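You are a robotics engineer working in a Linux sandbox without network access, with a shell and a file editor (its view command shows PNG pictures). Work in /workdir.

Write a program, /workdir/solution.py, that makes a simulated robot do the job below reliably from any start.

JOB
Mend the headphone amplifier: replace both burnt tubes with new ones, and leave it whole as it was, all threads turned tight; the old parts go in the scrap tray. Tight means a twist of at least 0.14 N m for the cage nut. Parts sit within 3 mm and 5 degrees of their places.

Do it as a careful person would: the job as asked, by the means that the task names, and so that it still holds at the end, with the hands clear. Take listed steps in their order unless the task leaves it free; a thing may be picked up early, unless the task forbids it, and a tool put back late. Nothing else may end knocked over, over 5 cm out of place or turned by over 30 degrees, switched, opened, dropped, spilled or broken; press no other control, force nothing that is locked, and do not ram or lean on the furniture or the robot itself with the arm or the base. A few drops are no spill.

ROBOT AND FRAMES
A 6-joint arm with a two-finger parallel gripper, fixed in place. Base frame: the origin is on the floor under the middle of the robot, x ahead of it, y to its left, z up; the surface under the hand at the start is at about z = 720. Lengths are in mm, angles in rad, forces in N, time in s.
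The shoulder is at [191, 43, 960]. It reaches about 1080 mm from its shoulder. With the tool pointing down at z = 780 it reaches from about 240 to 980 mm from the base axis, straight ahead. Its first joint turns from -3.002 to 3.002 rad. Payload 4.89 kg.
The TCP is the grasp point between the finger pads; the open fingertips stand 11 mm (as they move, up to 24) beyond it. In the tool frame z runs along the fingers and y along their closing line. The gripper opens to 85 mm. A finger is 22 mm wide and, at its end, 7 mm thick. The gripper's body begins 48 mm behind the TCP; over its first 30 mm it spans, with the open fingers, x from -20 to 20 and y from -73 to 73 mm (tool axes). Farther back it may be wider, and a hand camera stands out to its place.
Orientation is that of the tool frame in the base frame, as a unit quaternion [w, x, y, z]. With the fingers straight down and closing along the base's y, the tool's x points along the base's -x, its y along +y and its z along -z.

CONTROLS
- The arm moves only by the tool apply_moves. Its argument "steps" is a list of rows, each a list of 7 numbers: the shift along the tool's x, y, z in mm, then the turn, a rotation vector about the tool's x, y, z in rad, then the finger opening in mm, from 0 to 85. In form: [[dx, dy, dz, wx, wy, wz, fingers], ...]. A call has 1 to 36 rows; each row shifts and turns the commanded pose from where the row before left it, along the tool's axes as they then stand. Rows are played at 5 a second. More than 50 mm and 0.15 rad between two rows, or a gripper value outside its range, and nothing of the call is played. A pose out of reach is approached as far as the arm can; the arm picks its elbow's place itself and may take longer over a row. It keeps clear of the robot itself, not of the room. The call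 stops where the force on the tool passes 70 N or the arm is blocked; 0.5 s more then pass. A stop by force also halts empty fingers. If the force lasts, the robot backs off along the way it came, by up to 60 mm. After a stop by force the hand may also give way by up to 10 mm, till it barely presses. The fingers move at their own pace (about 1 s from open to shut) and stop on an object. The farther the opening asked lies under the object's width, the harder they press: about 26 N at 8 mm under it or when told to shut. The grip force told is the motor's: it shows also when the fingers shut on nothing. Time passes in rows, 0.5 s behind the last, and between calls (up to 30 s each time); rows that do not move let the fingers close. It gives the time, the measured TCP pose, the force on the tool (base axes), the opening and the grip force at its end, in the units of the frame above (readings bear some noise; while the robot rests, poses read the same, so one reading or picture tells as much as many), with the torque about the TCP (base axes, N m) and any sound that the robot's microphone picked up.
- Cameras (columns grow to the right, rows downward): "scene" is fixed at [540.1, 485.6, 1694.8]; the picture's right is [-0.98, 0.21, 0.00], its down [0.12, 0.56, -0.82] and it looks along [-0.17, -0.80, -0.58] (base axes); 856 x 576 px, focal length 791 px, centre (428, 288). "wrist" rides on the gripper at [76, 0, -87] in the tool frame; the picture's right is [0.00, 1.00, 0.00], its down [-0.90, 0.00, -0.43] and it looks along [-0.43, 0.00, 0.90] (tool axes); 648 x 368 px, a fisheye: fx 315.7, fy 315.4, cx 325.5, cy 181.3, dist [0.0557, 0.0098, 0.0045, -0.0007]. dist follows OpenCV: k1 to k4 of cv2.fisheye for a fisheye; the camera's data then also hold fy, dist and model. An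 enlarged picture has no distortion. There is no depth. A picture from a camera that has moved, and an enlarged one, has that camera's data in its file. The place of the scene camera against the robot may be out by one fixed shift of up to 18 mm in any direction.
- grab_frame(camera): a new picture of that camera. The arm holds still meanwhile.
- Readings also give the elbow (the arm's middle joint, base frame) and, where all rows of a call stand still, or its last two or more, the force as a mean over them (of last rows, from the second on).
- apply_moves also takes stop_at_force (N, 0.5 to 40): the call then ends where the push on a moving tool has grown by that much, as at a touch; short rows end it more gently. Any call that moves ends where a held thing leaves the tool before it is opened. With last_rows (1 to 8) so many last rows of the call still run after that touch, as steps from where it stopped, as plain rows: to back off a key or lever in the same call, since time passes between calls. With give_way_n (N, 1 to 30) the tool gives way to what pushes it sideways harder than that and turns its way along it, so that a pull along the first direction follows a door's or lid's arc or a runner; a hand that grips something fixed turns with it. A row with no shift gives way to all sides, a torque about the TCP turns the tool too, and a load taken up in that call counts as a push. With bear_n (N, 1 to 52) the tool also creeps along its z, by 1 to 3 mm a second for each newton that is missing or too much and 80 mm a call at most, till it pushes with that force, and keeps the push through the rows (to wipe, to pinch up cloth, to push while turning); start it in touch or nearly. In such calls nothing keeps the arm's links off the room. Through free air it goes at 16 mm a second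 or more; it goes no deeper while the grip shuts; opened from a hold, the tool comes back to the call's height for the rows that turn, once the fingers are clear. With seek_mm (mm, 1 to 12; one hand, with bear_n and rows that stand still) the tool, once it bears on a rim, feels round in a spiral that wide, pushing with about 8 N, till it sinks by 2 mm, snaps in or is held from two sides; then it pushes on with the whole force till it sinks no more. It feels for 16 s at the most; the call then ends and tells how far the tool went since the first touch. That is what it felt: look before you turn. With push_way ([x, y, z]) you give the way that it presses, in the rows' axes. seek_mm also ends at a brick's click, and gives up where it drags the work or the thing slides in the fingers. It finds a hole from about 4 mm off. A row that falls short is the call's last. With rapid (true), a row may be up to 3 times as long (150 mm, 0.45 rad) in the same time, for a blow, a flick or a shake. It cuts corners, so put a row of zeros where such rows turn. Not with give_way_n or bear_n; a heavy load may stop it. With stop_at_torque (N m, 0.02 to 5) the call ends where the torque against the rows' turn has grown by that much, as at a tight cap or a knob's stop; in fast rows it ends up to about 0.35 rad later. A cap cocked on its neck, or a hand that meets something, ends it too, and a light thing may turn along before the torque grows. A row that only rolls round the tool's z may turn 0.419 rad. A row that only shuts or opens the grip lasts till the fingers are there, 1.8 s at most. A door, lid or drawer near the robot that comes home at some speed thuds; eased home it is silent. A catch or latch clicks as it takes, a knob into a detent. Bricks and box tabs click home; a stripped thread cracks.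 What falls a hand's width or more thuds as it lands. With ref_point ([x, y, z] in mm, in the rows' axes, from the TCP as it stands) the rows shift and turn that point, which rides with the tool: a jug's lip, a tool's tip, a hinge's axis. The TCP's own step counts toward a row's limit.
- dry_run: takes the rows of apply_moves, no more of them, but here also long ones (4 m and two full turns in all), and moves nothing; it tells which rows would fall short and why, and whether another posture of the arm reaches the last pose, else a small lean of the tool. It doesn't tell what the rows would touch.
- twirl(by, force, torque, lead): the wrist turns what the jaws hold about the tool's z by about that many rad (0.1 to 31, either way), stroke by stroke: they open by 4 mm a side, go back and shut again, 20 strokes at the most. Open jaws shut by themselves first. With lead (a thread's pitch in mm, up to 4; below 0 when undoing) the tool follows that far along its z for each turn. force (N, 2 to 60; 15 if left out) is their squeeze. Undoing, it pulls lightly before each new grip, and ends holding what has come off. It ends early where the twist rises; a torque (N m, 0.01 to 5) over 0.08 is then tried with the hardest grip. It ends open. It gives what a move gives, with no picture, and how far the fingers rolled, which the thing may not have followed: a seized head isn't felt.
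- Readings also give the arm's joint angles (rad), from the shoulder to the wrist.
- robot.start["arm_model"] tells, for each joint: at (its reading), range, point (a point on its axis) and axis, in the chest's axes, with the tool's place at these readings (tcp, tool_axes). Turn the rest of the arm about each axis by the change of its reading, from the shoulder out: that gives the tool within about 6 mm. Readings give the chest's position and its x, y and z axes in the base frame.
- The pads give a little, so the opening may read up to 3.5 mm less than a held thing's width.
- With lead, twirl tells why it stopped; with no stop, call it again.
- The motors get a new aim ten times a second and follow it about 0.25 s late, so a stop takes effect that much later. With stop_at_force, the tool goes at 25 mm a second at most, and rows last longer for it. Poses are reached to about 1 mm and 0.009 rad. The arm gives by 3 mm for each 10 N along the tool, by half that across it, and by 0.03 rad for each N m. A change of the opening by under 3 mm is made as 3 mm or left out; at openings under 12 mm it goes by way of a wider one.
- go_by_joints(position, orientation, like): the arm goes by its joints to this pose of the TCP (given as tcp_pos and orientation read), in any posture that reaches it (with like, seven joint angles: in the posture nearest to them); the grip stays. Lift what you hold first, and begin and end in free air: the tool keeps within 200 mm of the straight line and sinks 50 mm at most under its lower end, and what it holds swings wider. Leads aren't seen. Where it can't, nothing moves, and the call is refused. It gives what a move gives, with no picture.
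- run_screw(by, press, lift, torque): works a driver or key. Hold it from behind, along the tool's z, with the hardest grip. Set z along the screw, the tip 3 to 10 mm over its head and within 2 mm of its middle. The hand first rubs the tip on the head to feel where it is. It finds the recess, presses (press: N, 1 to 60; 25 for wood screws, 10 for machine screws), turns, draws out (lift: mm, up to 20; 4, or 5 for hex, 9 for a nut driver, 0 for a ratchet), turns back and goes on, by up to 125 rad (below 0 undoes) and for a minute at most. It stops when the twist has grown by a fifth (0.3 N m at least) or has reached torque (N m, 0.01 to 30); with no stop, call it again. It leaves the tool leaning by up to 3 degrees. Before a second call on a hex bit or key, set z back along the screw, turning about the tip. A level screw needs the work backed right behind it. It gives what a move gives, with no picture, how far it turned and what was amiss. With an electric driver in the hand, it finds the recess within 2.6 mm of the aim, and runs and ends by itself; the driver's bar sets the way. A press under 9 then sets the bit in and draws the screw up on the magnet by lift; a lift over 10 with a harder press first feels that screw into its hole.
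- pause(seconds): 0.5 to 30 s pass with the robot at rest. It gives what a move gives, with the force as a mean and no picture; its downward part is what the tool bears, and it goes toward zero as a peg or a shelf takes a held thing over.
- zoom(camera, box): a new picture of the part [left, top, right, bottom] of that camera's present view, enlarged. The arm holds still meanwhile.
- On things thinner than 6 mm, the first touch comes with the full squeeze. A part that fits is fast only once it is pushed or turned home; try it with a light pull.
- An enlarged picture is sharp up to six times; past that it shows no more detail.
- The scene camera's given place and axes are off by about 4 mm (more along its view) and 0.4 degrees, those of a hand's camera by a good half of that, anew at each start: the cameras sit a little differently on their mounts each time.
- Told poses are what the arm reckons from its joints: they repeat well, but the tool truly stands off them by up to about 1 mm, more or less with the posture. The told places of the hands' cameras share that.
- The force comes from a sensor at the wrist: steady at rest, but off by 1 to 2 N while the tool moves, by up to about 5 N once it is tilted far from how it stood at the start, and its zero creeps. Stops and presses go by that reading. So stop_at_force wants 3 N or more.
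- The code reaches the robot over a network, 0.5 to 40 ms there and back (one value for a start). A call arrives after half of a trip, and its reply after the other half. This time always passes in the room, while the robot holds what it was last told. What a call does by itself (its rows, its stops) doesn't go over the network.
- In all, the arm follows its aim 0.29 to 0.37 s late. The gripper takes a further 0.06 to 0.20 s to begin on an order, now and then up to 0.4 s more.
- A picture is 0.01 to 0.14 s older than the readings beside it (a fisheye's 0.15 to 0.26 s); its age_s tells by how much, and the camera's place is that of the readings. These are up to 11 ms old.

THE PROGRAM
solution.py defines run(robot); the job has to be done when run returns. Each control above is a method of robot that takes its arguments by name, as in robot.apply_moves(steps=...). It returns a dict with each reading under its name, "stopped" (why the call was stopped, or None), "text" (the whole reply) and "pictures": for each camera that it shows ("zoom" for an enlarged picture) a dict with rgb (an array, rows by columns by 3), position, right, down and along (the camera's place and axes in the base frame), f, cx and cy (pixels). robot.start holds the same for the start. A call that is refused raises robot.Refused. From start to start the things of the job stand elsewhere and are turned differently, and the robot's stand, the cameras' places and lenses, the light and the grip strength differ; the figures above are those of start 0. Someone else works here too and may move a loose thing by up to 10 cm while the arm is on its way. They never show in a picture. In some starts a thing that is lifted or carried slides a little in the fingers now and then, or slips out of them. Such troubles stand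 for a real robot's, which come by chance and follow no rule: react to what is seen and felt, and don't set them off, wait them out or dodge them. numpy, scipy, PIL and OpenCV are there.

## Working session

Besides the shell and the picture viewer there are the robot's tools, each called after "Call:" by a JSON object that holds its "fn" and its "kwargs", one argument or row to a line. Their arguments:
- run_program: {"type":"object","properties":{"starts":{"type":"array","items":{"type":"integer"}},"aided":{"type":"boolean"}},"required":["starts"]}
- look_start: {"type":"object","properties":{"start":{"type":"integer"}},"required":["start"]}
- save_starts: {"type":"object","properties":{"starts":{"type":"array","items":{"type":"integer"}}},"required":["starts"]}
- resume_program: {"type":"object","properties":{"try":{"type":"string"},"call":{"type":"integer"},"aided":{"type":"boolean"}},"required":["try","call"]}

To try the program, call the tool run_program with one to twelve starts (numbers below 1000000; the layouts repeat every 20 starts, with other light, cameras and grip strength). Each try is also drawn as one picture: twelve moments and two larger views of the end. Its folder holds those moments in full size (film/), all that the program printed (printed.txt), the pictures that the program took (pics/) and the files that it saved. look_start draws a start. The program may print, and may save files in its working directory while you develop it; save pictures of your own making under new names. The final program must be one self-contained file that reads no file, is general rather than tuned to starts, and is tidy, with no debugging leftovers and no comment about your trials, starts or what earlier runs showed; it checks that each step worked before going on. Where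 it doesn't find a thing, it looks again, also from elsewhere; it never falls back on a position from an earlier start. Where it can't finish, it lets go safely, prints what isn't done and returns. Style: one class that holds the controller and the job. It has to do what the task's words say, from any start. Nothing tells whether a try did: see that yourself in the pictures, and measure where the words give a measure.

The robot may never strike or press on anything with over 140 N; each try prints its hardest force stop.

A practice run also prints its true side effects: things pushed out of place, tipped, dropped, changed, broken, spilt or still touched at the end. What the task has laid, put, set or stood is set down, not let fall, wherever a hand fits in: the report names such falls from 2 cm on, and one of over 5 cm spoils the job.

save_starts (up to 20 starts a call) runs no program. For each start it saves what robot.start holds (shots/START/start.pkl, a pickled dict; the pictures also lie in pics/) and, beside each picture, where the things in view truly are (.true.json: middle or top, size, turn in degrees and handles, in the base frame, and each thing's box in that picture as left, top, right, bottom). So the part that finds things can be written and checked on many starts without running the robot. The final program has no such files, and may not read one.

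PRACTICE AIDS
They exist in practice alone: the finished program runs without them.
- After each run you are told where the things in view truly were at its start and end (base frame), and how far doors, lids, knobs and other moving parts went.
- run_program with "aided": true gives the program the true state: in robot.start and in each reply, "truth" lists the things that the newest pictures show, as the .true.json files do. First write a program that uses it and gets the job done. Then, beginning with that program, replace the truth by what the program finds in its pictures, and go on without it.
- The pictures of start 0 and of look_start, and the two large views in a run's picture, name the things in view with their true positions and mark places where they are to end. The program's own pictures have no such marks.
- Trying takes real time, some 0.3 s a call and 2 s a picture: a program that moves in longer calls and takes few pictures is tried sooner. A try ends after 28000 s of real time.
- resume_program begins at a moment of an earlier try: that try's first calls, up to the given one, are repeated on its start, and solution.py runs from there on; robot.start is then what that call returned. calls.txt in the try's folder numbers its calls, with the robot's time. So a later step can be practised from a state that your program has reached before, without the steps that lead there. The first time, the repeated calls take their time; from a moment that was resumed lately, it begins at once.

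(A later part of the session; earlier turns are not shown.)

Call:
{"fn": "run_program", "kwargs": {
  "starts": [0,2,10,13],
  "aided": true
}}

```text
start 0: the program ran to its end; ended at 941 s after 486 calls; force stops 0; side effects: none; picture: runs/009_start0/film.png
truly, at the start (base frame, mm): headphone amplifier middle [279.0, -534.0, 802.0], turned -152.0 degrees; tube retainer middle [263.0, -504.0, 848.0], turned -152.0 degrees; tube cage middle [263.0, -504.0, 833.0], turned -152.0 degrees; new tube middle [167.0, -887.0, 770.0], turned -133.0 degrees; new tube middle [214.0, -932.0, 770.0], turned -133.0 degrees; cage nut middle [350.0, -457.0, 885.0], turned -152.0 degrees; cage nut middle [175.0, -550.0, 885.0], turned -152.0 degrees; burnt tube middle [291.0, -489.0, 807.0], turned -152.0 degrees; burnt tube middle [234.0, -519.0, 807.0], turned -152.0 degrees; scrap tray top [647.0, -540.0, 724.0], turned -126.0 degrees
truly, at the end (base frame, mm): headphone amplifier middle [279.0, -534.0, 802.0], turned -152.0 degrees; tube retainer middle [264.0, -504.0, 848.0], turned -152.0 degrees; tube cage middle [263.0, -505.0, 833.0], turned -152.0 degrees; new tube middle [291.0, -489.0, 807.0], turned -62.0 degrees; new tube middle [235.0, -519.0, 807.0], turned 163.0 degrees; cage nut middle [351.0, -458.0, 885.0], turned -107.0 degrees; cage nut middle [176.0, -550.0, 885.0], turned -179.0 degrees; burnt tube middle [619.0, -522.0, 764.0], turned -126.0 degrees; burnt tube middle [676.0, -563.0, 764.0], turned -66.0 degrees; scrap tray top [647.0, -540.0, 724.0], turned -126.0 degrees

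start 2: the program ran to its end; ended at 938 s after 513 calls; force stops 0; side effects: none; picture: runs/009_start2/film.png
truly, at the start (base frame, mm): headphone amplifier middle [655.0, 544.0, 802.0], turned -73.0 degrees; tube retainer middle [622.0, 535.0, 848.0], turned -73.0 degrees; tube cage middle [622.0, 535.0, 833.0], turned -73.0 degrees; new tube middle [836.0, 389.0, 770.0], turned -44.0 degrees; new tube middle [882.0, 436.0, 770.0], turned -44.0 degrees; cage nut middle [594.0, 629.0, 885.0], turned -73.0 degrees; cage nut middle [651.0, 440.0, 885.0], turned -73.0 degrees; burnt tube middle [613.0, 565.0, 807.0], turned -73.0 degrees; burnt tube middle [631.0, 504.0, 807.0], turned -73.0 degrees; scrap tray top [455.0, 840.0, 724.0], turned -44.0 degrees
truly, at the end (base frame, mm): headphone amplifier middle [656.0, 544.0, 802.0], turned -73.0 degrees; tube retainer middle [623.0, 534.0, 848.0], turned -73.0 degrees; tube cage middle [624.0, 535.0, 833.0], turned -73.0 degrees; new tube middle [614.0, 565.0, 807.0], turned -28.0 degrees; new tube middle [633.0, 504.0, 807.0], turned 152.0 degrees; cage nut middle [594.0, 629.0, 885.0], turned 103.0 degrees; cage nut middle [652.0, 440.0, 885.0], turned -138.0 degrees; burnt tube middle [433.0, 815.0, 764.0], turned -44.0 degrees; burnt tube middle [493.0, 852.0, 764.0], turned 17.0 degrees; scrap tray top [455.0, 840.0, 724.0], turned -44.0 degrees; tube stand middle [860.0, 412.0, 730.0], turned -44.0 degrees; amplifier leaflet middle [850.0, 724.0, 853.0], turned -49.0 degrees; folded tour t-shirt middle [899.0, 205.0, 772.0], turned -45.0 degrees

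start 10: the program ran to its end; ended at 289 s after 134 calls; force stops 0; side effects: none; picture: runs/009_start10/film.png
truly, at the start (base frame, mm): headphone amplifier middle [508.0, 599.0, 802.0], turned -41.0 degrees; tube retainer middle [486.0, 573.0, 848.0], turned -41.0 degrees; tube cage middle [486.0, 573.0, 833.0], turned -41.0 degrees; new tube middle [712.0, 411.0, 770.0], turned -35.0 degrees; new tube middle [750.0, 465.0, 770.0], turned -35.0 degrees; cage nut middle [411.0, 638.0, 885.0], turned -41.0 degrees; cage nut middle [561.0, 508.0, 885.0], turned -41.0 degrees; burnt tube middle [461.0, 594.0, 807.0], turned -41.0 degrees; burnt tube middle [510.0, 552.0, 807.0], turned -41.0 degrees; scrap tray top [338.0, 896.0, 724.0], turned -54.0 degrees
truly, at the end (base frame, mm): headphone amplifier middle [508.0, 599.0, 802.0], turned -41.0 degrees; tube retainer middle [486.0, 573.0, 848.0], turned -41.0 degrees; tube cage middle [488.0, 574.0, 833.0], turned -41.0 degrees; new tube middle [712.0, 411.0, 770.0], turned -35.0 degrees; new tube middle [750.0, 465.0, 770.0], turned -35.0 degrees; cage nut middle [390.0, 471.0, 727.0], turned 112.0 degrees; cage nut middle [440.0, 432.0, 727.0], turned 117.0 degrees; burnt tube middle [461.0, 594.0, 807.0], turned -41.0 degrees; burnt tube middle [510.0, 552.0, 807.0], turned -41.0 degrees; scrap tray top [338.0, 896.0, 724.0], turned -54.0 degrees
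Stopped: the cage was not found. Not done: take off the cage, take off a cap, take off a cap, take off the retainer, scrap a burnt tube, scrap a burnt tube, fit a new tube, fit a new tube, refit the retainer, refit a cap, refit a cap, refit the cage, tighten a cage nut, tighten a cage nut.

start 13: the program ran to its end; ended at 637 s after 353 calls; force stops 0; side effects: none; picture: runs/009_start13/film.png
truly, at the start (base frame, mm): headphone amplifier middle [459.0, -408.0, 802.0], turned -168.0 degrees; tube retainer middle [452.0, -375.0, 848.0], turned -168.0 degrees; tube cage middle [452.0, -375.0, 833.0], turned -168.0 degrees; new tube middle [344.0, -721.0, 770.0], turned -128.0 degrees; new tube middle [396.0, -761.0, 770.0], turned -128.0 degrees; cage nut middle [548.0, -353.0, 885.0], turned -168.0 degrees; cage nut middle [355.0, -396.0, 885.0], turned -168.0 degrees; burnt tube middle [483.0, -368.0, 807.0], turned -168.0 degrees; burnt tube middle [420.0, -382.0, 807.0], turned -168.0 degrees; scrap tray top [773.0, -327.0, 724.0], turned -134.0 degrees; folded tour t-shirt middle [170.0, -793.0, 772.0], turned -135.0 degrees; folded tour t-shirt middle [168.0, -789.0, 751.0], turned -134.0 degrees
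truly, at the end (base frame, mm): headphone amplifier middle [459.0, -408.0, 802.0], turned -168.0 degrees; tube retainer middle [452.0, -374.0, 848.0], turned -167.0 degrees; tube cage middle [452.0, -377.0, 833.0], turned -167.0 degrees; new tube middle [420.0, -382.0, 807.0], turned 177.0 degrees; new tube middle [483.0, -368.0, 807.0], turned -62.0 degrees; cage nut middle [570.0, -209.0, 727.0], turned -63.0 degrees; cage nut middle [500.0, -579.0, 727.0], turned 22.0 degrees; burnt tube middle [746.0, -304.0, 764.0], turned -134.0 degrees; burnt tube middle [797.0, -351.0, 764.0], turned 167.0 degrees; scrap tray top [773.0, -327.0, 724.0], turned -134.0 degrees; tour t-shirt middle [765.0, -111.0, 757.0], its own corners (two of the hem, then the upper outer ends) [[699.0, -164.0, 722.0], [751.0, -87.0, 722.0], [849.0, -171.0, 721.0], [672.0, -100.0, 721.0]], the middle of its top edge [876.0, -98.0, 727.0], 17% lying open; scrap tray middle [773.0, -327.0, 734.0], turned -134.0 degrees
Stopped: the amplifier is not where it should be. Not done: tighten a cage nut, tighten a cage nut.
```

```bash
cd /workdir; for s in 0 2 10 13; do echo == $s; grep -E "MISHAP|STOP|MOVED|REFUSED|END|misfit|mount \[" runs/009_start$s/log.txt | cut -c1-200; done; grep -n -B45 -m1 MISHAP runs/009_start10/log.txt | cut -c1-190
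```

```text
== 0
  15   28.4  misfit 0.11 (263.3 -504.7 720.0 y-152.1 t0.1)
  15   28.4   mount [-0.69  1.24 -1.1 ] [0.06 0.08 0.02]
  16   31.1   MOVED scrap tray [647.0, -540.0, 724.0] [647.0, -540.0, 734.0] -126.0
  17   31.1    MOVED scrap tray [647.0, -540.0, 734.0] [647.0, -540.0, 724.0] -126.0
  17   31.1    MOVED scrap tray [647.0, -540.0, 724.0] [647.0, -540.0, 734.0] -126.0
  18   33.1   MOVED scrap tray [647.0, -540.0, 734.0] [647.0, -540.0, 724.0] -126.0
  18   33.1   MOVED scrap tray [647.0, -540.0, 724.0] [647.0, -540.0, 734.0] -126.0
  19   33.1   MOVED scrap tray [647.0, -540.0, 734.0] [647.0, -540.0, 724.0] -126.0
  19   33.1   MOVED scrap tray [647.0, -540.0, 724.0] [647.0, -540.0, 734.0] -126.0
  20   34.9    MOVED scrap tray [647.0, -540.0, 734.0] [647.0, -540.0, 724.0] -126.0
  20   34.9    MOVED scrap tray [647.0, -540.0, 724.0] [647.0, -540.0, 734.0] -126.0
  21   35.9    MOVED scrap tray [647.0, -540.0, 734.0] [647.0, -540.0, 724.0] -126.0
  21   35.9    MOVED scrap tray [647.0, -540.0, 724.0] [647.0, -540.0, 734.0] -126.0
  22   36.8    MOVED scrap tray [647.0, -540.0, 734.0] [647.0, -540.0, 724.0] -126.0
  22   36.8    MOVED scrap tray [647.0, -540.0, 724.0] [647.0, -540.0, 734.0] -126.0
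  23   38.7   MOVED scrap tray [647.0, -540.0, 734.0] [647.0, -540.0, 724.0] -126.0
  23   38.7   MOVED scrap tray [647.0, -540.0, 724.0] [647.0, -540.0, 734.0] -126.0
  24   41.9   MOVED scrap tray [647.0, -540.0, 734.0] [647.0, -540.0, 724.0] -126.0
  24   41.9   MOVED scrap tray [647.0, -540.0, 724.0] [647.0, -540.0, 734.0] -126.0
  25   45.6   MOVED scrap tray [647.0, -540.0, 734.0] [647.0, -540.0, 724.0] -126.0
  25   45.6   MOVED scrap tray [647.0, -540.0, 724.0] [647.0, -540.0, 734.0] -126.0
  26   46.8   MOVED scrap tray [647.0, -540.0, 734.0] [647.0, -540.0, 724.0] -126.0
  26   46.8   MOVED scrap tray [647.0, -540.0, 724.0] [647.0, -540.0, 734.0] -126.0
  27   52.7   MOVED scrap tray [647.0, -540.0, 734.0] [647.0, -540.0, 724.0] -126.0
  27   52.7   MOVED scrap tray [647.0, -540.0, 724.0] [647.0, -540.0, 734.0] -126.0
  28   56.5   MOVED scrap tray [647.0, -540.0, 734.0] [647.0, -540.0, 724.0] -126.0
  28   56.5   MOVED scrap tray [647.0, -540.0, 724.0] [647.0, -540.0, 734.0] -126.0
  29   57.8   MOVED scrap tray [647.0, -540.0, 734.0] [647.0, -540.0, 724.0] -126.0
  29   57.8   MOVED scrap tray [647.0, -540.0, 724.0] [647.0, -540.0, 734.0] -126.0
  30   63.5   MOVED scrap tray [647.0, -540.0, 734.0] [647.0, -540.0, 724.0] -126.0
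  30   63.5   MOVED scrap tray [647.0, -540.0, 724.0] [647.0, -540.0, 734.0] -126.0
  31   67.5   MOVED scrap tray [647.0, -540.0, 734.0] [647.0, -540.0, 724.0] -126.0
  31   67.5   MOVED scrap tray [647.0, -540.0, 724.0] [647.0, -540.0, 734.0] -126.0
  32   68.8   MOVED scrap tray [647.0, -540.0, 734.0] [647.0, -540.0, 724.0] -126.0
  32   68.8   MOVED scrap tray [647.0, -540.0, 724.0] [647.0, -540.0, 734.0] -126.0
  33   74.6   MOVED scrap tray [647.0, -540.0, 734.0] [647.0, -540.0, 724.0] -126.0
  33   74.6   MOVED scrap tray [647.0, -540.0, 724.0] [647.0, -540.0, 734.0] -126.0
  34   78.4   MOVED scrap tray [647.0, -540.0, 734.0] [647.0, -540.0, 724.0] -126.0
  34   78.4   MOVED scrap tray [647.0, -540.0, 724.0] [647.0, -540.0, 734.0] -126.0
  35   79.7   MOVED scrap tray [647.0, -540.0, 734.0] [647.0, -540.0, 724.0] -126.0
  35   79.7   MOVED scrap tray [647.0, -540.0, 724.0] [647.0, -540.0, 734.0] -126.0
  36   85.3   MOVED scrap tray [647.0, -540.0, 734.0] [647.0, -540.0, 724.0] -126.0
  36   85.3   MOVED scrap tray [647.0, -540.0, 724.0] [647.0, -540.0, 734.0] -126.0
  37   89.0   MOVED scrap tray [647.0, -540.0, 734.0] [647.0, -540.0, 724.0] -126.0
  37   89.0   MOVED scrap tray [647.0, -540.0, 724.0] [647.0, -540.0, 734.0] -126.0
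  38   90.4   MOVED scrap tray [647.0, -540.0, 734.0] [647.0, -540.0, 724.0] -126.0
  38   90.4   MOVED scrap tray [647.0, -540.0, 724.0] [647.0, -540.0, 734.0] -126.0
  39   96.2   MOVED scrap tray [647.0, -540.0, 734.0] [647.0, -540.0, 724.0] -126.0
  39   96.2   MOVED scrap tray [647.0, -540.0, 724.0] [647.0, -540.0, 734.0] -126.0
  40  100.0   MOVED scrap tray [647.0, -540.0, 734.0] [647.0, -540.0, 724.0] -126.0
  40  100.0   MOVED scrap tray [647.0, -540.0, 724.0] [647.0, -540.0, 734.0] -126.0
  41  101.3   MOVED scrap tray [647.0, -540.0, 734.0] [647.0, -540.0, 724.0] -126.0
  41  101.3   MOVED scrap tray [647.0, -540.0, 724.0] [647.0, -540.0, 734.0] -126.0
  42  107.0   MOVED scrap tray [647.0, -540.0, 734.0] [647.0, -540.0, 724.0] -126.0
  42  107.0   MOVED scrap tray [647.0, -540.0, 724.0] [647.0, -540.0, 734.0] -126.0
  43  110.7   MOVED scrap tray [647.0, -540.0, 734.0] [647.0, -540.0, 724.0] -126.0
  43  110.7   MOVED scrap tray [647.0, -540.0, 724.0] [647.0, -540.0, 734.0] -126.0
  44  112.6   MOVED scrap tray [647.0, -540.0, 734.0] [647.0, -540.0, 724.0] -126.0
  44  112.6   MOVED scrap tray [647.0, -540.0, 724.0] [647.0, -540.0, 734.0] -126.0
  45  113.5   MOVED scrap tray [647.0, -540.0, 734.0] [647.0, -540.0, 724.0] -126.0
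  45  113.5   MOVED scrap tray [647.0, -540.0, 724.0] [647.0, -540.0, 734.0] -126.0
  46  115.3  MOVED scrap tray [647.0, -540.0, 734.0] [647.0, -540.0, 724.0] -126.0
  46  115.3  MOVED scrap tray [647.0, -540.0, 724.0] [647.0, -540.0, 734.0] -126.0
  47  118.5  MOVED scrap tray [647.0, -540.0, 734.0] [647.0, -540.0, 724.0] -126.0
  47  118.5  MOVED scrap tray [647.0, -540.0, 724.0] [647.0, -540.0, 734.0] -126.0
  48  118.5  MOVED scrap tray [647.0, -540.0, 734.0] [647.0, -540.0, 724.0] -126.0
  48  118.5  MOVED scrap tray [647.0, -540.0, 724.0] [647.0, -540.0, 734.0] -126.0
  49  121.2   MOVED scrap tray [647.0, -540.0, 734.0] [647.0, -540.0, 724.0] -126.0
  49  121.2   MOVED scrap tray [647.0, -540.0, 724.0] [647.0, -540.0, 734.0] -126.0
  50  124.7   MOVED scrap tray [647.0, -540.0, 734.0] [647.0, -540.0, 724.0] -126.0
  50  124.7   MOVED scrap tray [647.0, -540.0, 724.0] [647.0, -540.0, 734.0] -126.0
  51  126.0    MOVED scrap tray [647.0, -540.0, 734.0] [647.0, -540.0, 724.0] -126.0
  51  126.0    MOVED scrap tray [647.0, -540.0, 724.0] [647.0, -540.0, 734.0] -126.0
  52  127.7    MOVED scrap tray [647.0, -540.0, 734.0] [647.0, -540.0, 724.0] -126.0
  52  127.7    MOVED scrap tray [647.0, -540.0, 724.0] [647.0, -540.0, 734.0] -126.0
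  53  131.9   MOVED scrap tray [647.0, -540.0, 734.0] [647.0, -540.0, 724.0] -126.0
  82  220.1  MOVED scrap tray [647.0, -540.0, 724.0] [647.0, -540.0, 734.0] -126.0
  83  220.1  MOVED scrap tray [647.0, -540.0, 734.0] [647.0, -540.0, 724.0] -126.0
  83  220.1  MOVED scrap tray [647.0, -540.0, 724.0] [647.0, -540.0, 734.0] -126.0
  84  222.7   MOVED scrap tray [647.0, -540.0, 734.0] [647.0, -540.0, 724.0] -126.0
  84  222.7   MOVED scrap tray [647.0, -540.0, 724.0] [647.0, -540.0, 734.0] -126.0
  85  226.3   MOVED scrap tray [647.0, -540.0, 734.0] [647.0, -540.0, 724.0] -126.0
  85  226.3   MOVED scrap tray [647.0, -540.0, 724.0] [647.0, -540.0, 734.0] -126.0
  86  227.4    MOVED scrap tray [647.0, -540.0, 734.0] [647.0, -540.0, 724.0] -126.0
  86  227.4    MOVED scrap tray [647.0, -540.0, 724.0] [647.0, -540.0, 734.0] -126.0
  87  229.2    MOVED scrap tray [647.0, -540.0, 734.0] [647.0, -540.0, 724.0] -126.0
  87  229.2    MOVED scrap tray [647.0, -540.0, 724.0] [647.0, -540.0, 734.0] -126.0
  88  232.9   MOVED scrap tray [647.0, -540.0, 734.0] [647.0, -540.0, 724.0] -126.0
  88  232.9   MOVED scrap tray [647.0, -540.0, 724.0] [647.0, -540.0, 734.0] -126.0
  89  232.9    MOVED scrap tray [647.0, -540.0, 734.0] [647.0, -540.0, 724.0] -126.0
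  89  232.9    MOVED scrap tray [647.0, -540.0, 724.0] [647.0, -540.0, 734.0] -126.0
  90  234.8   MOVED scrap tray [647.0, -540.0, 734.0] [647.0, -540.0, 724.0] -126.0
  90  234.8   MOVED scrap tray [647.0, -540.0, 724.0] [647.0, -540.0, 734.0] -126.0
  91  234.8   MOVED scrap tray [647.0, -540.0, 734.0] [647.0, -540.0, 724.0] -126.0
  91  234.8   MOVED scrap tray [647.0, -540.0, 724.0] [647.0, -540.0, 734.0] -126.0
  92  236.7    MOVED scrap tray [647.0, -540.0, 734.0] [647.0, -540.0, 724.0] -126.0
  92  236.7    MOVED scrap tray [647.0, -540.0, 724.0] [647.0, -540.0, 734.0] -126.0
  93  237.6    MOVED scrap tray [647.0, -540.0, 734.0] [647.0, -540.0, 724.0] -126.0
  93  237.6    MOVED scrap tray [647.0, -540.0, 724.0] [647.0, -540.0, 734.0] -126.0
  94  238.6    MOVED scrap tray [647.0, -540.0, 734.0] [647.0, -540.0, 724.0] -126.0
  94  238.6    MOVED scrap tray [647.0, -540.0, 724.0] [647.0, -540.0, 734.0] -126.0
  95  239.5    MOVED scrap tray [647.0, -540.0, 734.0] [647.0, -540.0, 724.0] -126.0
  95  239.5    MOVED scrap tray [647.0, -540.0, 724.0] [647.0, -540.0, 734.0] -126.0
  96  241.6   MOVED scrap tray [647.0, -540.0, 734.0] [647.0, -540.0, 724.0] -126.0
  96  241.6   MOVED scrap tray [647.0, -540.0, 724.0] [647.0, -540.0, 734.0] -126.0
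  97  243.1   MOVED scrap tray [647.0, -540.0, 734.0] [647.0, -540.0, 724.0] -126.0
  97  243.1   MOVED scrap tray [647.0, -540.0, 724.0] [647.0, -540.0, 734.0] -126.0
  98  250.4  MOVED scrap tray [647.0, -540.0, 734.0] [647.0, -540.0, 724.0] -126.0
 105  267.2   MOVED scrap tray [647.0, -540.0, 724.0] [647.0, -540.0, 734.0] -126.0
 106  267.2    MOVED scrap tray [647.0, -540.0, 734.0] [647.0, -540.0, 724.0] -126.0
 106  267.2    MOVED scrap tray [647.0, -540.0, 724.0] [647.0, -540.0, 734.0] -126.0
 107  269.3   MOVED scrap tray [647.0, -540.0, 734.0] [647.0, -540.0, 724.0] -126.0
 107  269.3   MOVED scrap tray [647.0, -540.0, 724.0] [647.0, -540.0, 734.0] -126.0
 108  269.3   MOVED scrap tray [647.0, -540.0, 734.0] [647.0, -540.0, 724.0] -126.0
 108  269.3   MOVED scrap tray [647.0, -540.0, 724.0] [647.0, -540.0, 734.0] -126.0
 109  271.1    MOVED scrap tray [647.0, -540.0, 734.0] [647.0, -540.0, 724.0] -126.0
 109  271.1    MOVED scrap tray [647.0, -540.0, 724.0] [647.0, -540.0, 734.0] -126.0
 110  272.0    MOVED scrap tray [647.0, -540.0, 734.0] [647.0, -540.0, 724.0] -126.0
 110  272.0    MOVED scrap tray [647.0, -540.0, 724.0] [647.0, -540.0, 734.0] -126.0
 111  273.0    MOVED scrap tray [647.0, -540.0, 734.0] [647.0, -540.0, 724.0] -126.0
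 111  273.0    MOVED scrap tray [647.0, -540.0, 724.0] [647.0, -540.0, 734.0] -126.0
 112  274.9   MOVED scrap tray [647.0, -540.0, 734.0] [647.0, -540.0, 724.0] -126.0
 112  274.9   MOVED scrap tray [647.0, -540.0, 724.0] [647.0, -540.0, 734.0] -126.0
 113  276.2   MOVED scrap tray [647.0, -540.0, 734.0] [647.0, -540.0, 724.0] -126.0
 113  276.2   MOVED scrap tray [647.0, -540.0, 724.0] [647.0, -540.0, 734.0] -126.0
 114  278.3  MOVED scrap tray [647.0, -540.0, 734.0] [647.0, -540.0, 724.0] -126.0
 114  278.3  MOVED scrap tray [647.0, -540.0, 724.0] [647.0, -540.0, 734.0] -126.0
 115  282.1  MOVED scrap tray [647.0, -540.0, 734.0] [647.0, -540.0, 724.0] -126.0
 129  307.7  MOVED scrap tray [647.0, -540.0, 724.0] [647.0, -540.0, 734.0] -126.0
 130  307.7  MOVED scrap tray [647.0, -540.0, 734.0] [647.0, -540.0, 724.0] -126.0
 130  307.7  MOVED scrap tray [647.0, -540.0, 724.0] [647.0, -540.0, 734.0] -126.0
 131  310.3   MOVED scrap tray [647.0, -540.0, 734.0] [647.0, -540.0, 724.0] -126.0
 131  310.3   MOVED scrap tray [647.0, -540.0, 724.0] [647.0, -540.0, 734.0] -126.0
 132  313.7   MOVED scrap tray [647.0, -540.0, 734.0] [647.0, -540.0, 724.0] -126.0
 132  313.7   MOVED scrap tray [647.0, -540.0, 724.0] [647.0, -540.0, 734.0] -126.0
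 133  314.8    MOVED scrap tray [647.0, -540.0, 734.0] [647.0, -540.0, 724.0] -126.0
 133  314.8    MOVED scrap tray [647.0, -540.0, 724.0] [647.0, -540.0, 734.0] -126.0
 134  316.5    MOVED scrap tray [647.0, -540.0, 734.0] [647.0, -540.0, 724.0] -126.0
 134  316.5    MOVED scrap tray [647.0, -540.0, 724.0] [647.0, -540.0, 734.0] -126.0
 135  320.2   MOVED scrap tray [647.0, -540.0, 734.0] [647.0, -540.0, 724.0] -126.0
 135  320.2   MOVED scrap tray [647.0, -540.0, 724.0] [647.0, -540.0, 734.0] -126.0
 136  320.2    MOVED scrap tray [647.0, -540.0, 734.0] [647.0, -540.0, 724.0] -126.0
 136  320.2    MOVED scrap tray [647.0, -540.0, 724.0] [647.0, -540.0, 734.0] -126.0
 137  322.4   MOVED scrap tray [647.0, -540.0, 734.0] [647.0, -540.0, 724.0] -126.0
 137  322.4   MOVED scrap tray [647.0, -540.0, 724.0] [647.0, -540.0, 734.0] -126.0
 138  322.4   MOVED scrap tray [647.0, -540.0, 734.0] [647.0, -540.0, 724.0] -126.0
 138  322.4   MOVED scrap tray [647.0, -540.0, 724.0] [647.0, -540.0, 734.0] -126.0
 139  324.2    MOVED scrap tray [647.0, -540.0, 734.0] [647.0, -540.0, 724.0] -126.0
 139  324.2    MOVED scrap tray [647.0, -540.0, 724.0] [647.0, -540.0, 734.0] -126.0
 140  325.2    MOVED scrap tray [647.0, -540.0, 734.0] [647.0, -540.0, 724.0] -126.0
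 140  325.2    MOVED scrap tray [647.0, -540.0, 724.0] [647.0, -540.0, 734.0] -126.0
 141  326.9   MOVED scrap tray [647.0, -540.0, 734.0] [647.0, -540.0, 724.0] -126.0
 141  326.9   MOVED scrap tray [647.0, -540.0, 724.0] [647.0, -540.0, 734.0] -126.0
 142  328.2   MOVED scrap tray [647.0, -540.0, 734.0] [647.0, -540.0, 724.0] -126.0
 142  328.2   MOVED scrap tray [647.0, -540.0, 724.0] [647.0, -540.0, 734.0] -126.0
 143  330.5  MOVED scrap tray [647.0, -540.0, 734.0] [647.0, -540.0, 724.0] -126.0
 143  330.5  MOVED scrap tray [647.0, -540.0, 724.0] [647.0, -540.0, 734.0] -126.0
 144  334.1  MOVED scrap tray [647.0, -540.0, 734.0] [647.0, -540.0, 724.0] -126.0
 144  334.1  MOVED scrap tray [647.0, -540.0, 724.0] [647.0, -540.0, 734.0] -126.0
 145  334.1  MOVED scrap tray [647.0, -540.0, 734.0] [647.0, -540.0, 724.0] -126.0
 145  334.1  MOVED scrap tray [647.0, -540.0, 724.0] [647.0, -540.0, 734.0] -126.0
 146  336.8   MOVED scrap tray [647.0, -540.0, 734.0] [647.0, -540.0, 724.0] -126.0
 146  336.8   MOVED scrap tray [647.0, -540.0, 724.0] [647.0, -540.0, 734.0] -126.0
 147  340.0   MOVED scrap tray [647.0, -540.0, 734.0] [647.0, -540.0, 724.0] -126.0
 147  340.0   MOVED scrap tray [647.0, -540.0, 724.0] [647.0, -540.0, 734.0] -126.0
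 148  341.4    MOVED scrap tray [647.0, -540.0, 734.0] [647.0, -540.0, 724.0] -126.0
 148  341.4    MOVED scrap tray [647.0, -540.0, 724.0] [647.0, -540.0, 734.0] -126.0
 149  343.1    MOVED scrap tray [647.0, -540.0, 734.0] [647.0, -540.0, 724.0] -126.0
 149  343.1    MOVED scrap tray [647.0, -540.0, 724.0] [647.0, -540.0, 734.0] -126.0
 150  347.0   MOVED scrap tray [647.0, -540.0, 734.0] [647.0, -540.0, 724.0] -126.0
 150  347.0   MOVED scrap tray [647.0, -540.0, 724.0] [647.0, -540.0, 734.0] -126.0
 151  347.0    MOVED scrap tray [647.0, -540.0, 734.0] [647.0, -540.0, 724.0] -126.0
 151  347.0    MOVED scrap tray [647.0, -540.0, 724.0] [647.0, -540.0, 734.0] -126.0
 152  349.5   MOVED scrap tray [647.0, -540.0, 734.0] [647.0, -540.0, 724.0] -126.0
 152  349.5   MOVED scrap tray [647.0, -540.0, 724.0] [647.0, -540.0, 734.0] -126.0
 153  349.5   MOVED scrap tray [647.0, -540.0, 734.0] [647.0, -540.0, 724.0] -126.0
 153  349.5   MOVED scrap tray [647.0, -540.0, 724.0] [647.0, -540.0, 734.0] -126.0
 154  351.3    MOVED scrap tray [647.0, -540.0, 734.0] [647.0, -540.0, 724.0] -126.0
 154  351.3    MOVED scrap tray [647.0, -540.0, 724.0] [647.0, -540.0, 734.0] -126.0
< truncated lines 182-1573 >
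....0
 261  510.7   MOVED scrap tray [773.0, -327.0, 734.0] [773.0, -327.0, 724.0] -134.0
 261  510.7   MOVED scrap tray [773.0, -327.0, 724.0] [773.0, -327.0, 734.0] -134.0
 262  514.0   MOVED scrap tray [773.0, -327.0, 734.0] [773.0, -327.0, 724.0] -134.0
 262  514.0   MOVED scrap tray [773.0, -327.0, 724.0] [773.0, -327.0, 734.0] -134.0
 263  516.0    MOVED scrap tray [773.0, -327.0, 734.0] [773.0, -327.0, 724.0] -134.0
 263  516.0    MOVED scrap tray [773.0, -327.0, 724.0] [773.0, -327.0, 734.0] -134.0
 264  517.2    MOVED scrap tray [773.0, -327.0, 734.0] [773.0, -327.0, 724.0] -134.0
 264  517.2    MOVED scrap tray [773.0, -327.0, 724.0] [773.0, -327.0, 734.0] -134.0
 265  518.8    MOVED scrap tray [773.0, -327.0, 734.0] [773.0, -327.0, 724.0] -134.0
 265  518.8    MOVED scrap tray [773.0, -327.0, 724.0] [773.0, -327.0, 734.0] -134.0
 266  521.6   MOVED scrap tray [773.0, -327.0, 734.0] [773.0, -327.0, 724.0] -134.0
 277  536.0  MOVED scrap tray [773.0, -327.0, 724.0] [773.0, -327.0, 734.0] -134.0
 278  536.0   MOVED scrap tray [773.0, -327.0, 734.0] [773.0, -327.0, 724.0] -134.0
 278  536.0   MOVED scrap tray [773.0, -327.0, 724.0] [773.0, -327.0, 734.0] -134.0
 279  537.6  MOVED scrap tray [773.0, -327.0, 734.0] [773.0, -327.0, 724.0] -134.0
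 279  537.6  MOVED scrap tray [773.0, -327.0, 724.0] [773.0, -327.0, 734.0] -134.0
 280  537.6   MOVED scrap tray [773.0, -327.0, 734.0] [773.0, -327.0, 724.0] -134.0
 280  537.6   MOVED scrap tray [773.0, -327.0, 724.0] [773.0, -327.0, 734.0] -134.0
 281  539.2   MOVED scrap tray [773.0, -327.0, 734.0] [773.0, -327.0, 724.0] -134.0
 281  539.2   MOVED scrap tray [773.0, -327.0, 724.0] [773.0, -327.0, 734.0] -134.0
 282  540.0   MOVED scrap tray [773.0, -327.0, 734.0] [773.0, -327.0, 724.0] -134.0
 282  540.0   MOVED scrap tray [773.0, -327.0, 724.0] [773.0, -327.0, 734.0] -134.0
 283  540.8   MOVED scrap tray [773.0, -327.0, 734.0] [773.0, -327.0, 724.0] -134.0
 283  540.8   MOVED scrap tray [773.0, -327.0, 724.0] [773.0, -327.0, 734.0] -134.0
 284  541.6   MOVED scrap tray [773.0, -327.0, 734.0] [773.0, -327.0, 724.0] -134.0
 284  541.6   MOVED scrap tray [773.0, -327.0, 724.0] [773.0, -327.0, 734.0] -134.0
 285  544.9   MOVED scrap tray [773.0, -327.0, 734.0] [773.0, -327.0, 724.0] -134.0
 285  544.9   MOVED scrap tray [773.0, -327.0, 724.0] [773.0, -327.0, 734.0] -134.0
 286  546.8    MOVED scrap tray [773.0, -327.0, 734.0] [773.0, -327.0, 724.0] -134.0
 286  546.8    MOVED scrap tray [773.0, -327.0, 724.0] [773.0, -327.0, 734.0] -134.0
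 287  548.0    MOVED scrap tray [773.0, -327.0, 734.0] [773.0, -327.0, 724.0] -134.0
 287  548.0    MOVED scrap tray [773.0, -327.0, 724.0] [773.0, -327.0, 734.0] -134.0
 288  549.6    MOVED scrap tray [773.0, -327.0, 734.0] [773.0, -327.0, 724.0] -134.0
 288  549.6    MOVED scrap tray [773.0, -327.0, 724.0] [773.0, -327.0, 734.0] -134.0
 289  552.2   MOVED scrap tray [773.0, -327.0, 734.0] [773.0, -327.0, 724.0] -134.0
 307  580.1  MOVED scrap tray [773.0, -327.0, 724.0] [773.0, -327.0, 734.0] -134.0
 308  581.2  MOVED scrap tray [773.0, -327.0, 734.0] [773.0, -327.0, 724.0] -134.0
 308  581.2  MOVED scrap tray [773.0, -327.0, 724.0] [773.0, -327.0, 734.0] -134.0
 309  581.2   MOVED scrap tray [773.0, -327.0, 734.0] [773.0, -327.0, 724.0] -134.0
 309  581.2   MOVED scrap tray [773.0, -327.0, 724.0] [773.0, -327.0, 734.0] -134.0
 310  582.9   MOVED scrap tray [773.0, -327.0, 734.0] [773.0, -327.0, 724.0] -134.0
 310  582.9   MOVED scrap tray [773.0, -327.0, 724.0] [773.0, -327.0, 734.0] -134.0
 311  583.6   MOVED scrap tray [773.0, -327.0, 734.0] [773.0, -327.0, 724.0] -134.0
 311  583.6   MOVED scrap tray [773.0, -327.0, 724.0] [773.0, -327.0, 734.0] -134.0
 312  585.9   MOVED scrap tray [773.0, -327.0, 734.0] [773.0, -327.0, 724.0] -134.0
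 312  585.9   MOVED scrap tray [773.0, -327.0, 724.0] [773.0, -327.0, 734.0] -134.0
 313  588.4   MOVED scrap tray [773.0, -327.0, 734.0] [773.0, -327.0, 724.0] -134.0
 313  588.4   MOVED scrap tray [773.0, -327.0, 724.0] [773.0, -327.0, 734.0] -134.0
 314  589.5    MOVED scrap tray [773.0, -327.0, 734.0] [773.0, -327.0, 724.0] -134.0
 314  589.5    MOVED scrap tray [773.0, -327.0, 724.0] [773.0, -327.0, 734.0] -134.0
 315  591.1    MOVED scrap tray [773.0, -327.0, 734.0] [773.0, -327.0, 724.0] -134.0
 315  591.1    MOVED scrap tray [773.0, -327.0, 724.0] [773.0, -327.0, 734.0] -134.0
 316  594.2   MOVED scrap tray [773.0, -327.0, 734.0] [773.0, -327.0, 724.0] -134.0
 316  594.2   MOVED scrap tray [773.0, -327.0, 724.0] [773.0, -327.0, 734.0] -134.0
 317  594.2    MOVED scrap tray [773.0, -327.0, 734.0] [773.0, -327.0, 724.0] -134.0
 317  594.2    MOVED scrap tray [773.0, -327.0, 724.0] [773.0, -327.0, 734.0] -134.0
 318  596.5   MOVED scrap tray [773.0, -327.0, 734.0] [773.0, -327.0, 724.0] -134.0
 318  596.5   MOVED scrap tray [773.0, -327.0, 724.0] [773.0, -327.0, 734.0] -134.0
 319  596.5   MOVED scrap tray [773.0, -327.0, 734.0] [773.0, -327.0, 724.0] -134.0
 319  596.5   MOVED scrap tray [773.0, -327.0, 724.0] [773.0, -327.0, 734.0] -134.0
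 320  598.2    MOVED scrap tray [773.0, -327.0, 734.0] [773.0, -327.0, 724.0] -134.0
 320  598.2    MOVED scrap tray [773.0, -327.0, 724.0] [773.0, -327.0, 734.0] -134.0
 321  599.0    MOVED scrap tray [773.0, -327.0, 734.0] [773.0, -327.0, 724.0] -134.0
 321  599.0    MOVED scrap tray [773.0, -327.0, 724.0] [773.0, -327.0, 734.0] -134.0
 322  599.8    MOVED scrap tray [773.0, -327.0, 734.0] [773.0, -327.0, 724.0] -134.0
 322  599.8    MOVED scrap tray [773.0, -327.0, 724.0] [773.0, -327.0, 734.0] -134.0
 323  600.6    MOVED scrap tray [773.0, -327.0, 734.0] [773.0, -327.0, 724.0] -134.0
 323  600.6    MOVED scrap tray [773.0, -327.0, 724.0] [773.0, -327.0, 734.0] -134.0
 324  602.4   MOVED scrap tray [773.0, -327.0, 734.0] [773.0, -327.0, 724.0] -134.0
 324  602.4   MOVED scrap tray [773.0, -327.0, 724.0] [773.0, -327.0, 734.0] -134.0
 325  603.5   MOVED scrap tray [773.0, -327.0, 734.0] [773.0, -327.0, 724.0] -134.0
 325  603.5   MOVED scrap tray [773.0, -327.0, 724.0] [773.0, -327.0, 734.0] -134.0
 326  604.9  MOVED scrap tray [773.0, -327.0, 734.0] [773.0, -327.0, 724.0] -134.0
 326  604.9  MOVED scrap tray [773.0, -327.0, 724.0] [773.0, -327.0, 734.0] -134.0
 327  609.4  MOVED scrap tray [773.0, -327.0, 734.0] [773.0, -327.0, 724.0] -134.0
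 327  609.4  MOVED scrap tray [773.0, -327.0, 724.0] [773.0, -327.0, 734.0] -134.0
 328  609.4   MOVED scrap tray [773.0, -327.0, 734.0] [773.0, -327.0, 724.0] -134.0
 328  609.4   MOVED scrap tray [773.0, -327.0, 724.0] [773.0, -327.0, 734.0] -134.0
 329  611.0  MOVED scrap tray [773.0, -327.0, 734.0] [773.0, -327.0, 724.0] -134.0
 329  611.0  MOVED scrap tray [773.0, -327.0, 724.0] [773.0, -327.0, 734.0] -134.0
 330  611.0   MOVED scrap tray [773.0, -327.0, 734.0] [773.0, -327.0, 724.0] -134.0
 330  611.0   MOVED scrap tray [773.0, -327.0, 724.0] [773.0, -327.0, 734.0] -134.0
 330  611.0   MISHAP the amplifier is not where it should be
 331  612.2  MOVED scrap tray [773.0, -327.0, 734.0] [773.0, -327.0, 724.0] -134.0
 331  612.2  MOVED scrap tray [773.0, -327.0, 724.0] [773.0, -327.0, 734.0] -134.0
 332  613.5  MOVED scrap tray [773.0, -327.0, 734.0] [773.0, -327.0, 724.0] -134.0
 332  613.5  MOVED scrap tray [773.0, -327.0, 724.0] [773.0, -327.0, 734.0] -134.0
 333  613.5   MOVED scrap tray [773.0, -327.0, 734.0] [773.0, -327.0, 724.0] -134.0
 333  613.5   MOVED scrap tray [773.0, -327.0, 724.0] [773.0, -327.0, 734.0] -134.0
 334  615.1  MOVED scrap tray [773.0, -327.0, 734.0] [773.0, -327.0, 724.0] -134.0
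 334  615.1  MOVED scrap tray [773.0, -327.0, 724.0] [773.0, -327.0, 734.0] -134.0
 335  615.1   MOVED scrap tray [773.0, -327.0, 734.0] [773.0, -327.0, 724.0] -134.0
 335  615.1   MOVED scrap tray [773.0, -327.0, 724.0] [773.0, -327.0, 734.0] -134.0
 335  615.1   MISHAP the amplifier is not where it should be
 336  616.3  MOVED scrap tray [773.0, -327.0, 734.0] [773.0, -327.0, 724.0] -134.0
 336  616.3  MOVED scrap tray [773.0, -327.0, 724.0] [773.0, -327.0, 734.0] -134.0
 337  617.6  MOVED scrap tray [773.0, -327.0, 734.0] [773.0, -327.0, 724.0] -134.0
 337  617.6  MOVED scrap tray [773.0, -327.0, 724.0] [773.0, -327.0, 734.0] -134.0
 338  617.6   MOVED scrap tray [773.0, -327.0, 734.0] [773.0, -327.0, 724.0] -134.0
 338  617.6   MOVED scrap tray [773.0, -327.0, 724.0] [773.0, -327.0, 734.0] -134.0
 339  619.1  MOVED scrap tray [773.0, -327.0, 734.0] [773.0, -327.0, 724.0] -134.0
 339  619.1  MOVED scrap tray [773.0, -327.0, 724.0] [773.0, -327.0, 734.0] -134.0
 340  619.1   MOVED scrap tray [773.0, -327.0, 734.0] [773.0, -327.0, 724.0] -134.0
 340  619.1   MOVED scrap tray [773.0, -327.0, 724.0] [773.0, -327.0, 734.0] -134.0
 340  619.1   MISHAP the amplifier is not where it should be
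 341  620.4  MOVED scrap tray [773.0, -327.0, 734.0] [773.0, -327.0, 724.0] -134.0
 341  620.4  MOVED scrap tray [773.0, -327.0, 724.0] [773.0, -327.0, 734.0] -134.0
 342  621.6  MOVED scrap tray [773.0, -327.0, 734.0] [773.0, -327.0, 724.0] -134.0
 342  621.6  MOVED scrap tray [773.0, -327.0, 724.0] [773.0, -327.0, 734.0] -134.0
 343  621.6   MOVED scrap tray [773.0, -327.0, 734.0] [773.0, -327.0, 724.0] -134.0
 343  621.6   MOVED scrap tray [773.0, -327.0, 724.0] [773.0, -327.0, 734.0] -134.0
 344  623.2  MOVED scrap tray [773.0, -327.0, 734.0] [773.0, -327.0, 724.0] -134.0
 344  623.2  MOVED scrap tray [773.0, -327.0, 724.0] [773.0, -327.0, 734.0] -134.0
 345  623.2   MOVED scrap tray [773.0, -327.0, 734.0] [773.0, -327.0, 724.0] -134.0
 345  623.2   MOVED scrap tray [773.0, -327.0, 724.0] [773.0, -327.0, 734.0] -134.0
 345  623.2   MISHAP the amplifier is not where it should be
 346  624.4   MOVED scrap tray [773.0, -327.0, 734.0] [773.0, -327.0, 724.0] -134.0
 346  624.4   MOVED scrap tray [773.0, -327.0, 724.0] [773.0, -327.0, 734.0] -134.0
 347  626.7   MOVED scrap tray [773.0, -327.0, 734.0] [773.0, -327.0, 724.0] -134.0
 347  626.7   MOVED scrap tray [773.0, -327.0, 724.0] [773.0, -327.0, 734.0] -134.0
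 348  626.7   MOVED scrap tray [773.0, -327.0, 734.0] [773.0, -327.0, 724.0] -134.0
 348  626.7   MOVED scrap tray [773.0, -327.0, 724.0] [773.0, -327.0, 734.0] -134.0
 349  629.2    MOVED scrap tray [773.0, -327.0, 734.0] [773.0, -327.0, 724.0] -134.0
 349  629.2    MOVED scrap tray [773.0, -327.0, 724.0] [773.0, -327.0, 734.0] -134.0
 350  632.5    MOVED scrap tray [773.0, -327.0, 734.0] [773.0, -327.0, 724.0] -134.0
 350  632.5    MOVED scrap tray [773.0, -327.0, 724.0] [773.0, -327.0, 734.0] -134.0
 351  633.5     MOVED scrap tray [773.0, -327.0, 734.0] [773.0, -327.0, 724.0] -134.0
 351  633.5     MOVED scrap tray [773.0, -327.0, 724.0] [773.0, -327.0, 734.0] -134.0
 352  635.0     MOVED scrap tray [773.0, -327.0, 734.0] [773.0, -327.0, 724.0] -134.0
 352  635.0     MOVED scrap tray [773.0, -327.0, 724.0] [773.0, -327.0, 734.0] -134.0
 353  637.4  MOVED scrap tray [773.0, -327.0, 734.0] [773.0, -327.0, 724.0] -134.0
 353  637.4  MOVED scrap tray [773.0, -327.0, 724.0] [773.0, -327.0, 734.0] -134.0
 353  637.4 END real 1015.470502614975
217-  90  224.1    . 5  [440.1, 431.1, 795.5] F [0.0, -0.1, -0.8] Tz 0.01 g 31.7 j7 -2.26  
218-  90  224.1     T cage nut [440.0, 432.0, 727.0] 117.0 0 [720.0, 735.0]
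219-  90  224.1 > pick cage
220-  90  224.1  > reach_for cage
221-  91  227.1   MOVED scrap tray [338.0, 896.0, 724.0] [338.0, 896.0, 734.0] -54.0
222-  91  227.1   . 12  [485.4, 573.1, 942.0] F [0.6, -0.1, -0.3] Tz 0.02 g 36.8 j7 -1.686  
223-  91  227.1   > find amplifier
224-  92  227.1    MOVED scrap tray [338.0, 896.0, 734.0] [338.0, 896.0, 724.0] -54.0
225-  92  227.1    MOVED scrap tray [338.0, 896.0, 724.0] [338.0, 896.0, 734.0] -54.0
226-  92  227.1    > confirm amplifier  (485.5 572.5 720.0 y-40.9 t0.0)
227-  92  227.1     fit v92 n506 q0.82 (485.2 572.1 720.0 y-40.7 t0.0) d [-0.02 -0.49 -0.  ] [ 0.   -0.    0.18] col 0.83
228-  92  227.1    < confirm True
229-  93  229.0   MOVED scrap tray [338.0, 896.0, 734.0] [338.0, 896.0, 724.0] -54.0
230-  93  229.0   MOVED scrap tray [338.0, 896.0, 724.0] [338.0, 896.0, 734.0] -54.0
231-  93  229.0   . 5  [484.8, 572.6, 954.9] F [-0.3, -0.5, -0.5] Tz 0.0 g 36.8 j7 -1.686  
232-  94  229.0   MOVED scrap tray [338.0, 896.0, 734.0] [338.0, 896.0, 724.0] -54.0
233-  94  229.0   MOVED scrap tray [338.0, 896.0, 724.0] [338.0, 896.0, 734.0] -54.0
234-  94  229.0   fit v94 n301 q0.83 (484.9 572.1 767.0 y-40.7 t0.0) d [-0.24 -0.21  0.  ] [ 0.    0.   -0.03] col 0.83
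235-  94  229.0   > settle (484.9 572.1 930.3 y139.3 t0.0)
236-  95  230.7    MOVED scrap tray [338.0, 896.0, 734.0] [338.0, 896.0, 724.0] -54.0
237-  95  230.7    MOVED scrap tray [338.0, 896.0, 724.0] [338.0, 896.0, 734.0] -54.0
238-  95  230.7    . 5  [484.7, 572.6, 930.8] F [-0.1, 0.0, 0.4] Tz 0.02 g 36.5 j7 -1.686  
239-  96  231.6    MOVED scrap tray [338.0, 896.0, 734.0] [338.0, 896.0, 724.0] -54.0
240-  96  231.6    MOVED scrap tray [338.0, 896.0, 724.0] [338.0, 896.0, 734.0] -54.0
241-  96  231.6    . 1  [484.7, 572.6, 930.9] F [0.0, -0.1, 0.4] Tz 0.02 g 36.5 j7 -1.686  
242-  97  232.4    MOVED scrap tray [338.0, 896.0, 734.0] [338.0, 896.0, 724.0] -54.0
243-  97  232.4    MOVED scrap tray [338.0, 896.0, 724.0] [338.0, 896.0, 734.0] -54.0
244-  97  232.4    . 1  [485.0, 571.7, 930.7] F [0.2, 0.4, 0.1] Tz 0.03 g 36.8 j7 -1.688  
245-  98  233.2    MOVED scrap tray [338.0, 896.0, 734.0] [338.0, 896.0, 724.0] -54.0
246-  98  233.2    MOVED scrap tray [338.0, 896.0, 724.0] [338.0, 896.0, 734.0] -54.0
247-  98  233.2    . 1  [484.9, 571.8, 930.6] F [0.3, 0.4, 0.4] Tz 0.02 g 36.8 j7 -1.688  
248-  98  233.2   < miss [ 0.03 -0.3   0.34]
249-  99  235.2   MOVED scrap tray [338.0, 896.0, 734.0] [338.0, 896.0, 724.0] -54.0
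250-  99  235.2   MOVED scrap tray [338.0, 896.0, 724.0] [338.0, 896.0, 734.0] -54.0
251-  99  235.2   . 7 {'stop_at_force': 6} [484.9, 571.7, 904.0] F [0.2, -0.2, 0.4] Tz 0.02 g 36.5 j7 -1.688  
252-  99  235.2  > shut_on cage (0.0 0.0 136.0 y180.0 t0.0)
253- 100  236.7   MOVED scrap tray [338.0, 896.0, 734.0] [338.0, 896.0, 724.0] -54.0
254- 100  236.7   MOVED scrap tray [338.0, 896.0, 724.0] [338.0, 896.0, 734.0] -54.0
255- 100  236.7   . 1  [484.9, 571.9, 903.3] F [0.4, 0.7, 0.3] Tz 0.03 g 14.1 j7 -1.688  
256- 100  236.7    T tube retainer [486.0, 573.0, 848.0] -41.0 0 [844.0, 852.0]
257- 100  236.7    T tube cage [485.0, 572.0, 833.0] -41.0 0 [767.0, 899.0]
258- 101  239.8  MOVED scrap tray [338.0, 896.0, 734.0] [338.0, 896.0, 724.0] -54.0
259- 101  239.8  MOVED scrap tray [338.0, 896.0, 724.0] [338.0, 896.0, 734.0] -54.0
260- 101  239.8  . 33 {'stop_at_force': 30} [484.8, 571.7, 955.8] F [-0.1, 0.0, -0.5] Tz 0.01 g 0.0 j7 -1.688 in row 14: the held thing left the tool; the commanded pose is now  
261- 101  239.8  STOP time_s: 239.8 / tcp_pos: [484.8, 571.7, 955.8] / orientation: [0.001, 0.937, -0.348, -0.001] / force: [-0.1, 0.0, -0.5] / torque: [-0.01, 0.0, 0.01] / finger_gap: 0.0 /
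262: 101  239.8  MISHAP the cage slipped out of the fingers
```

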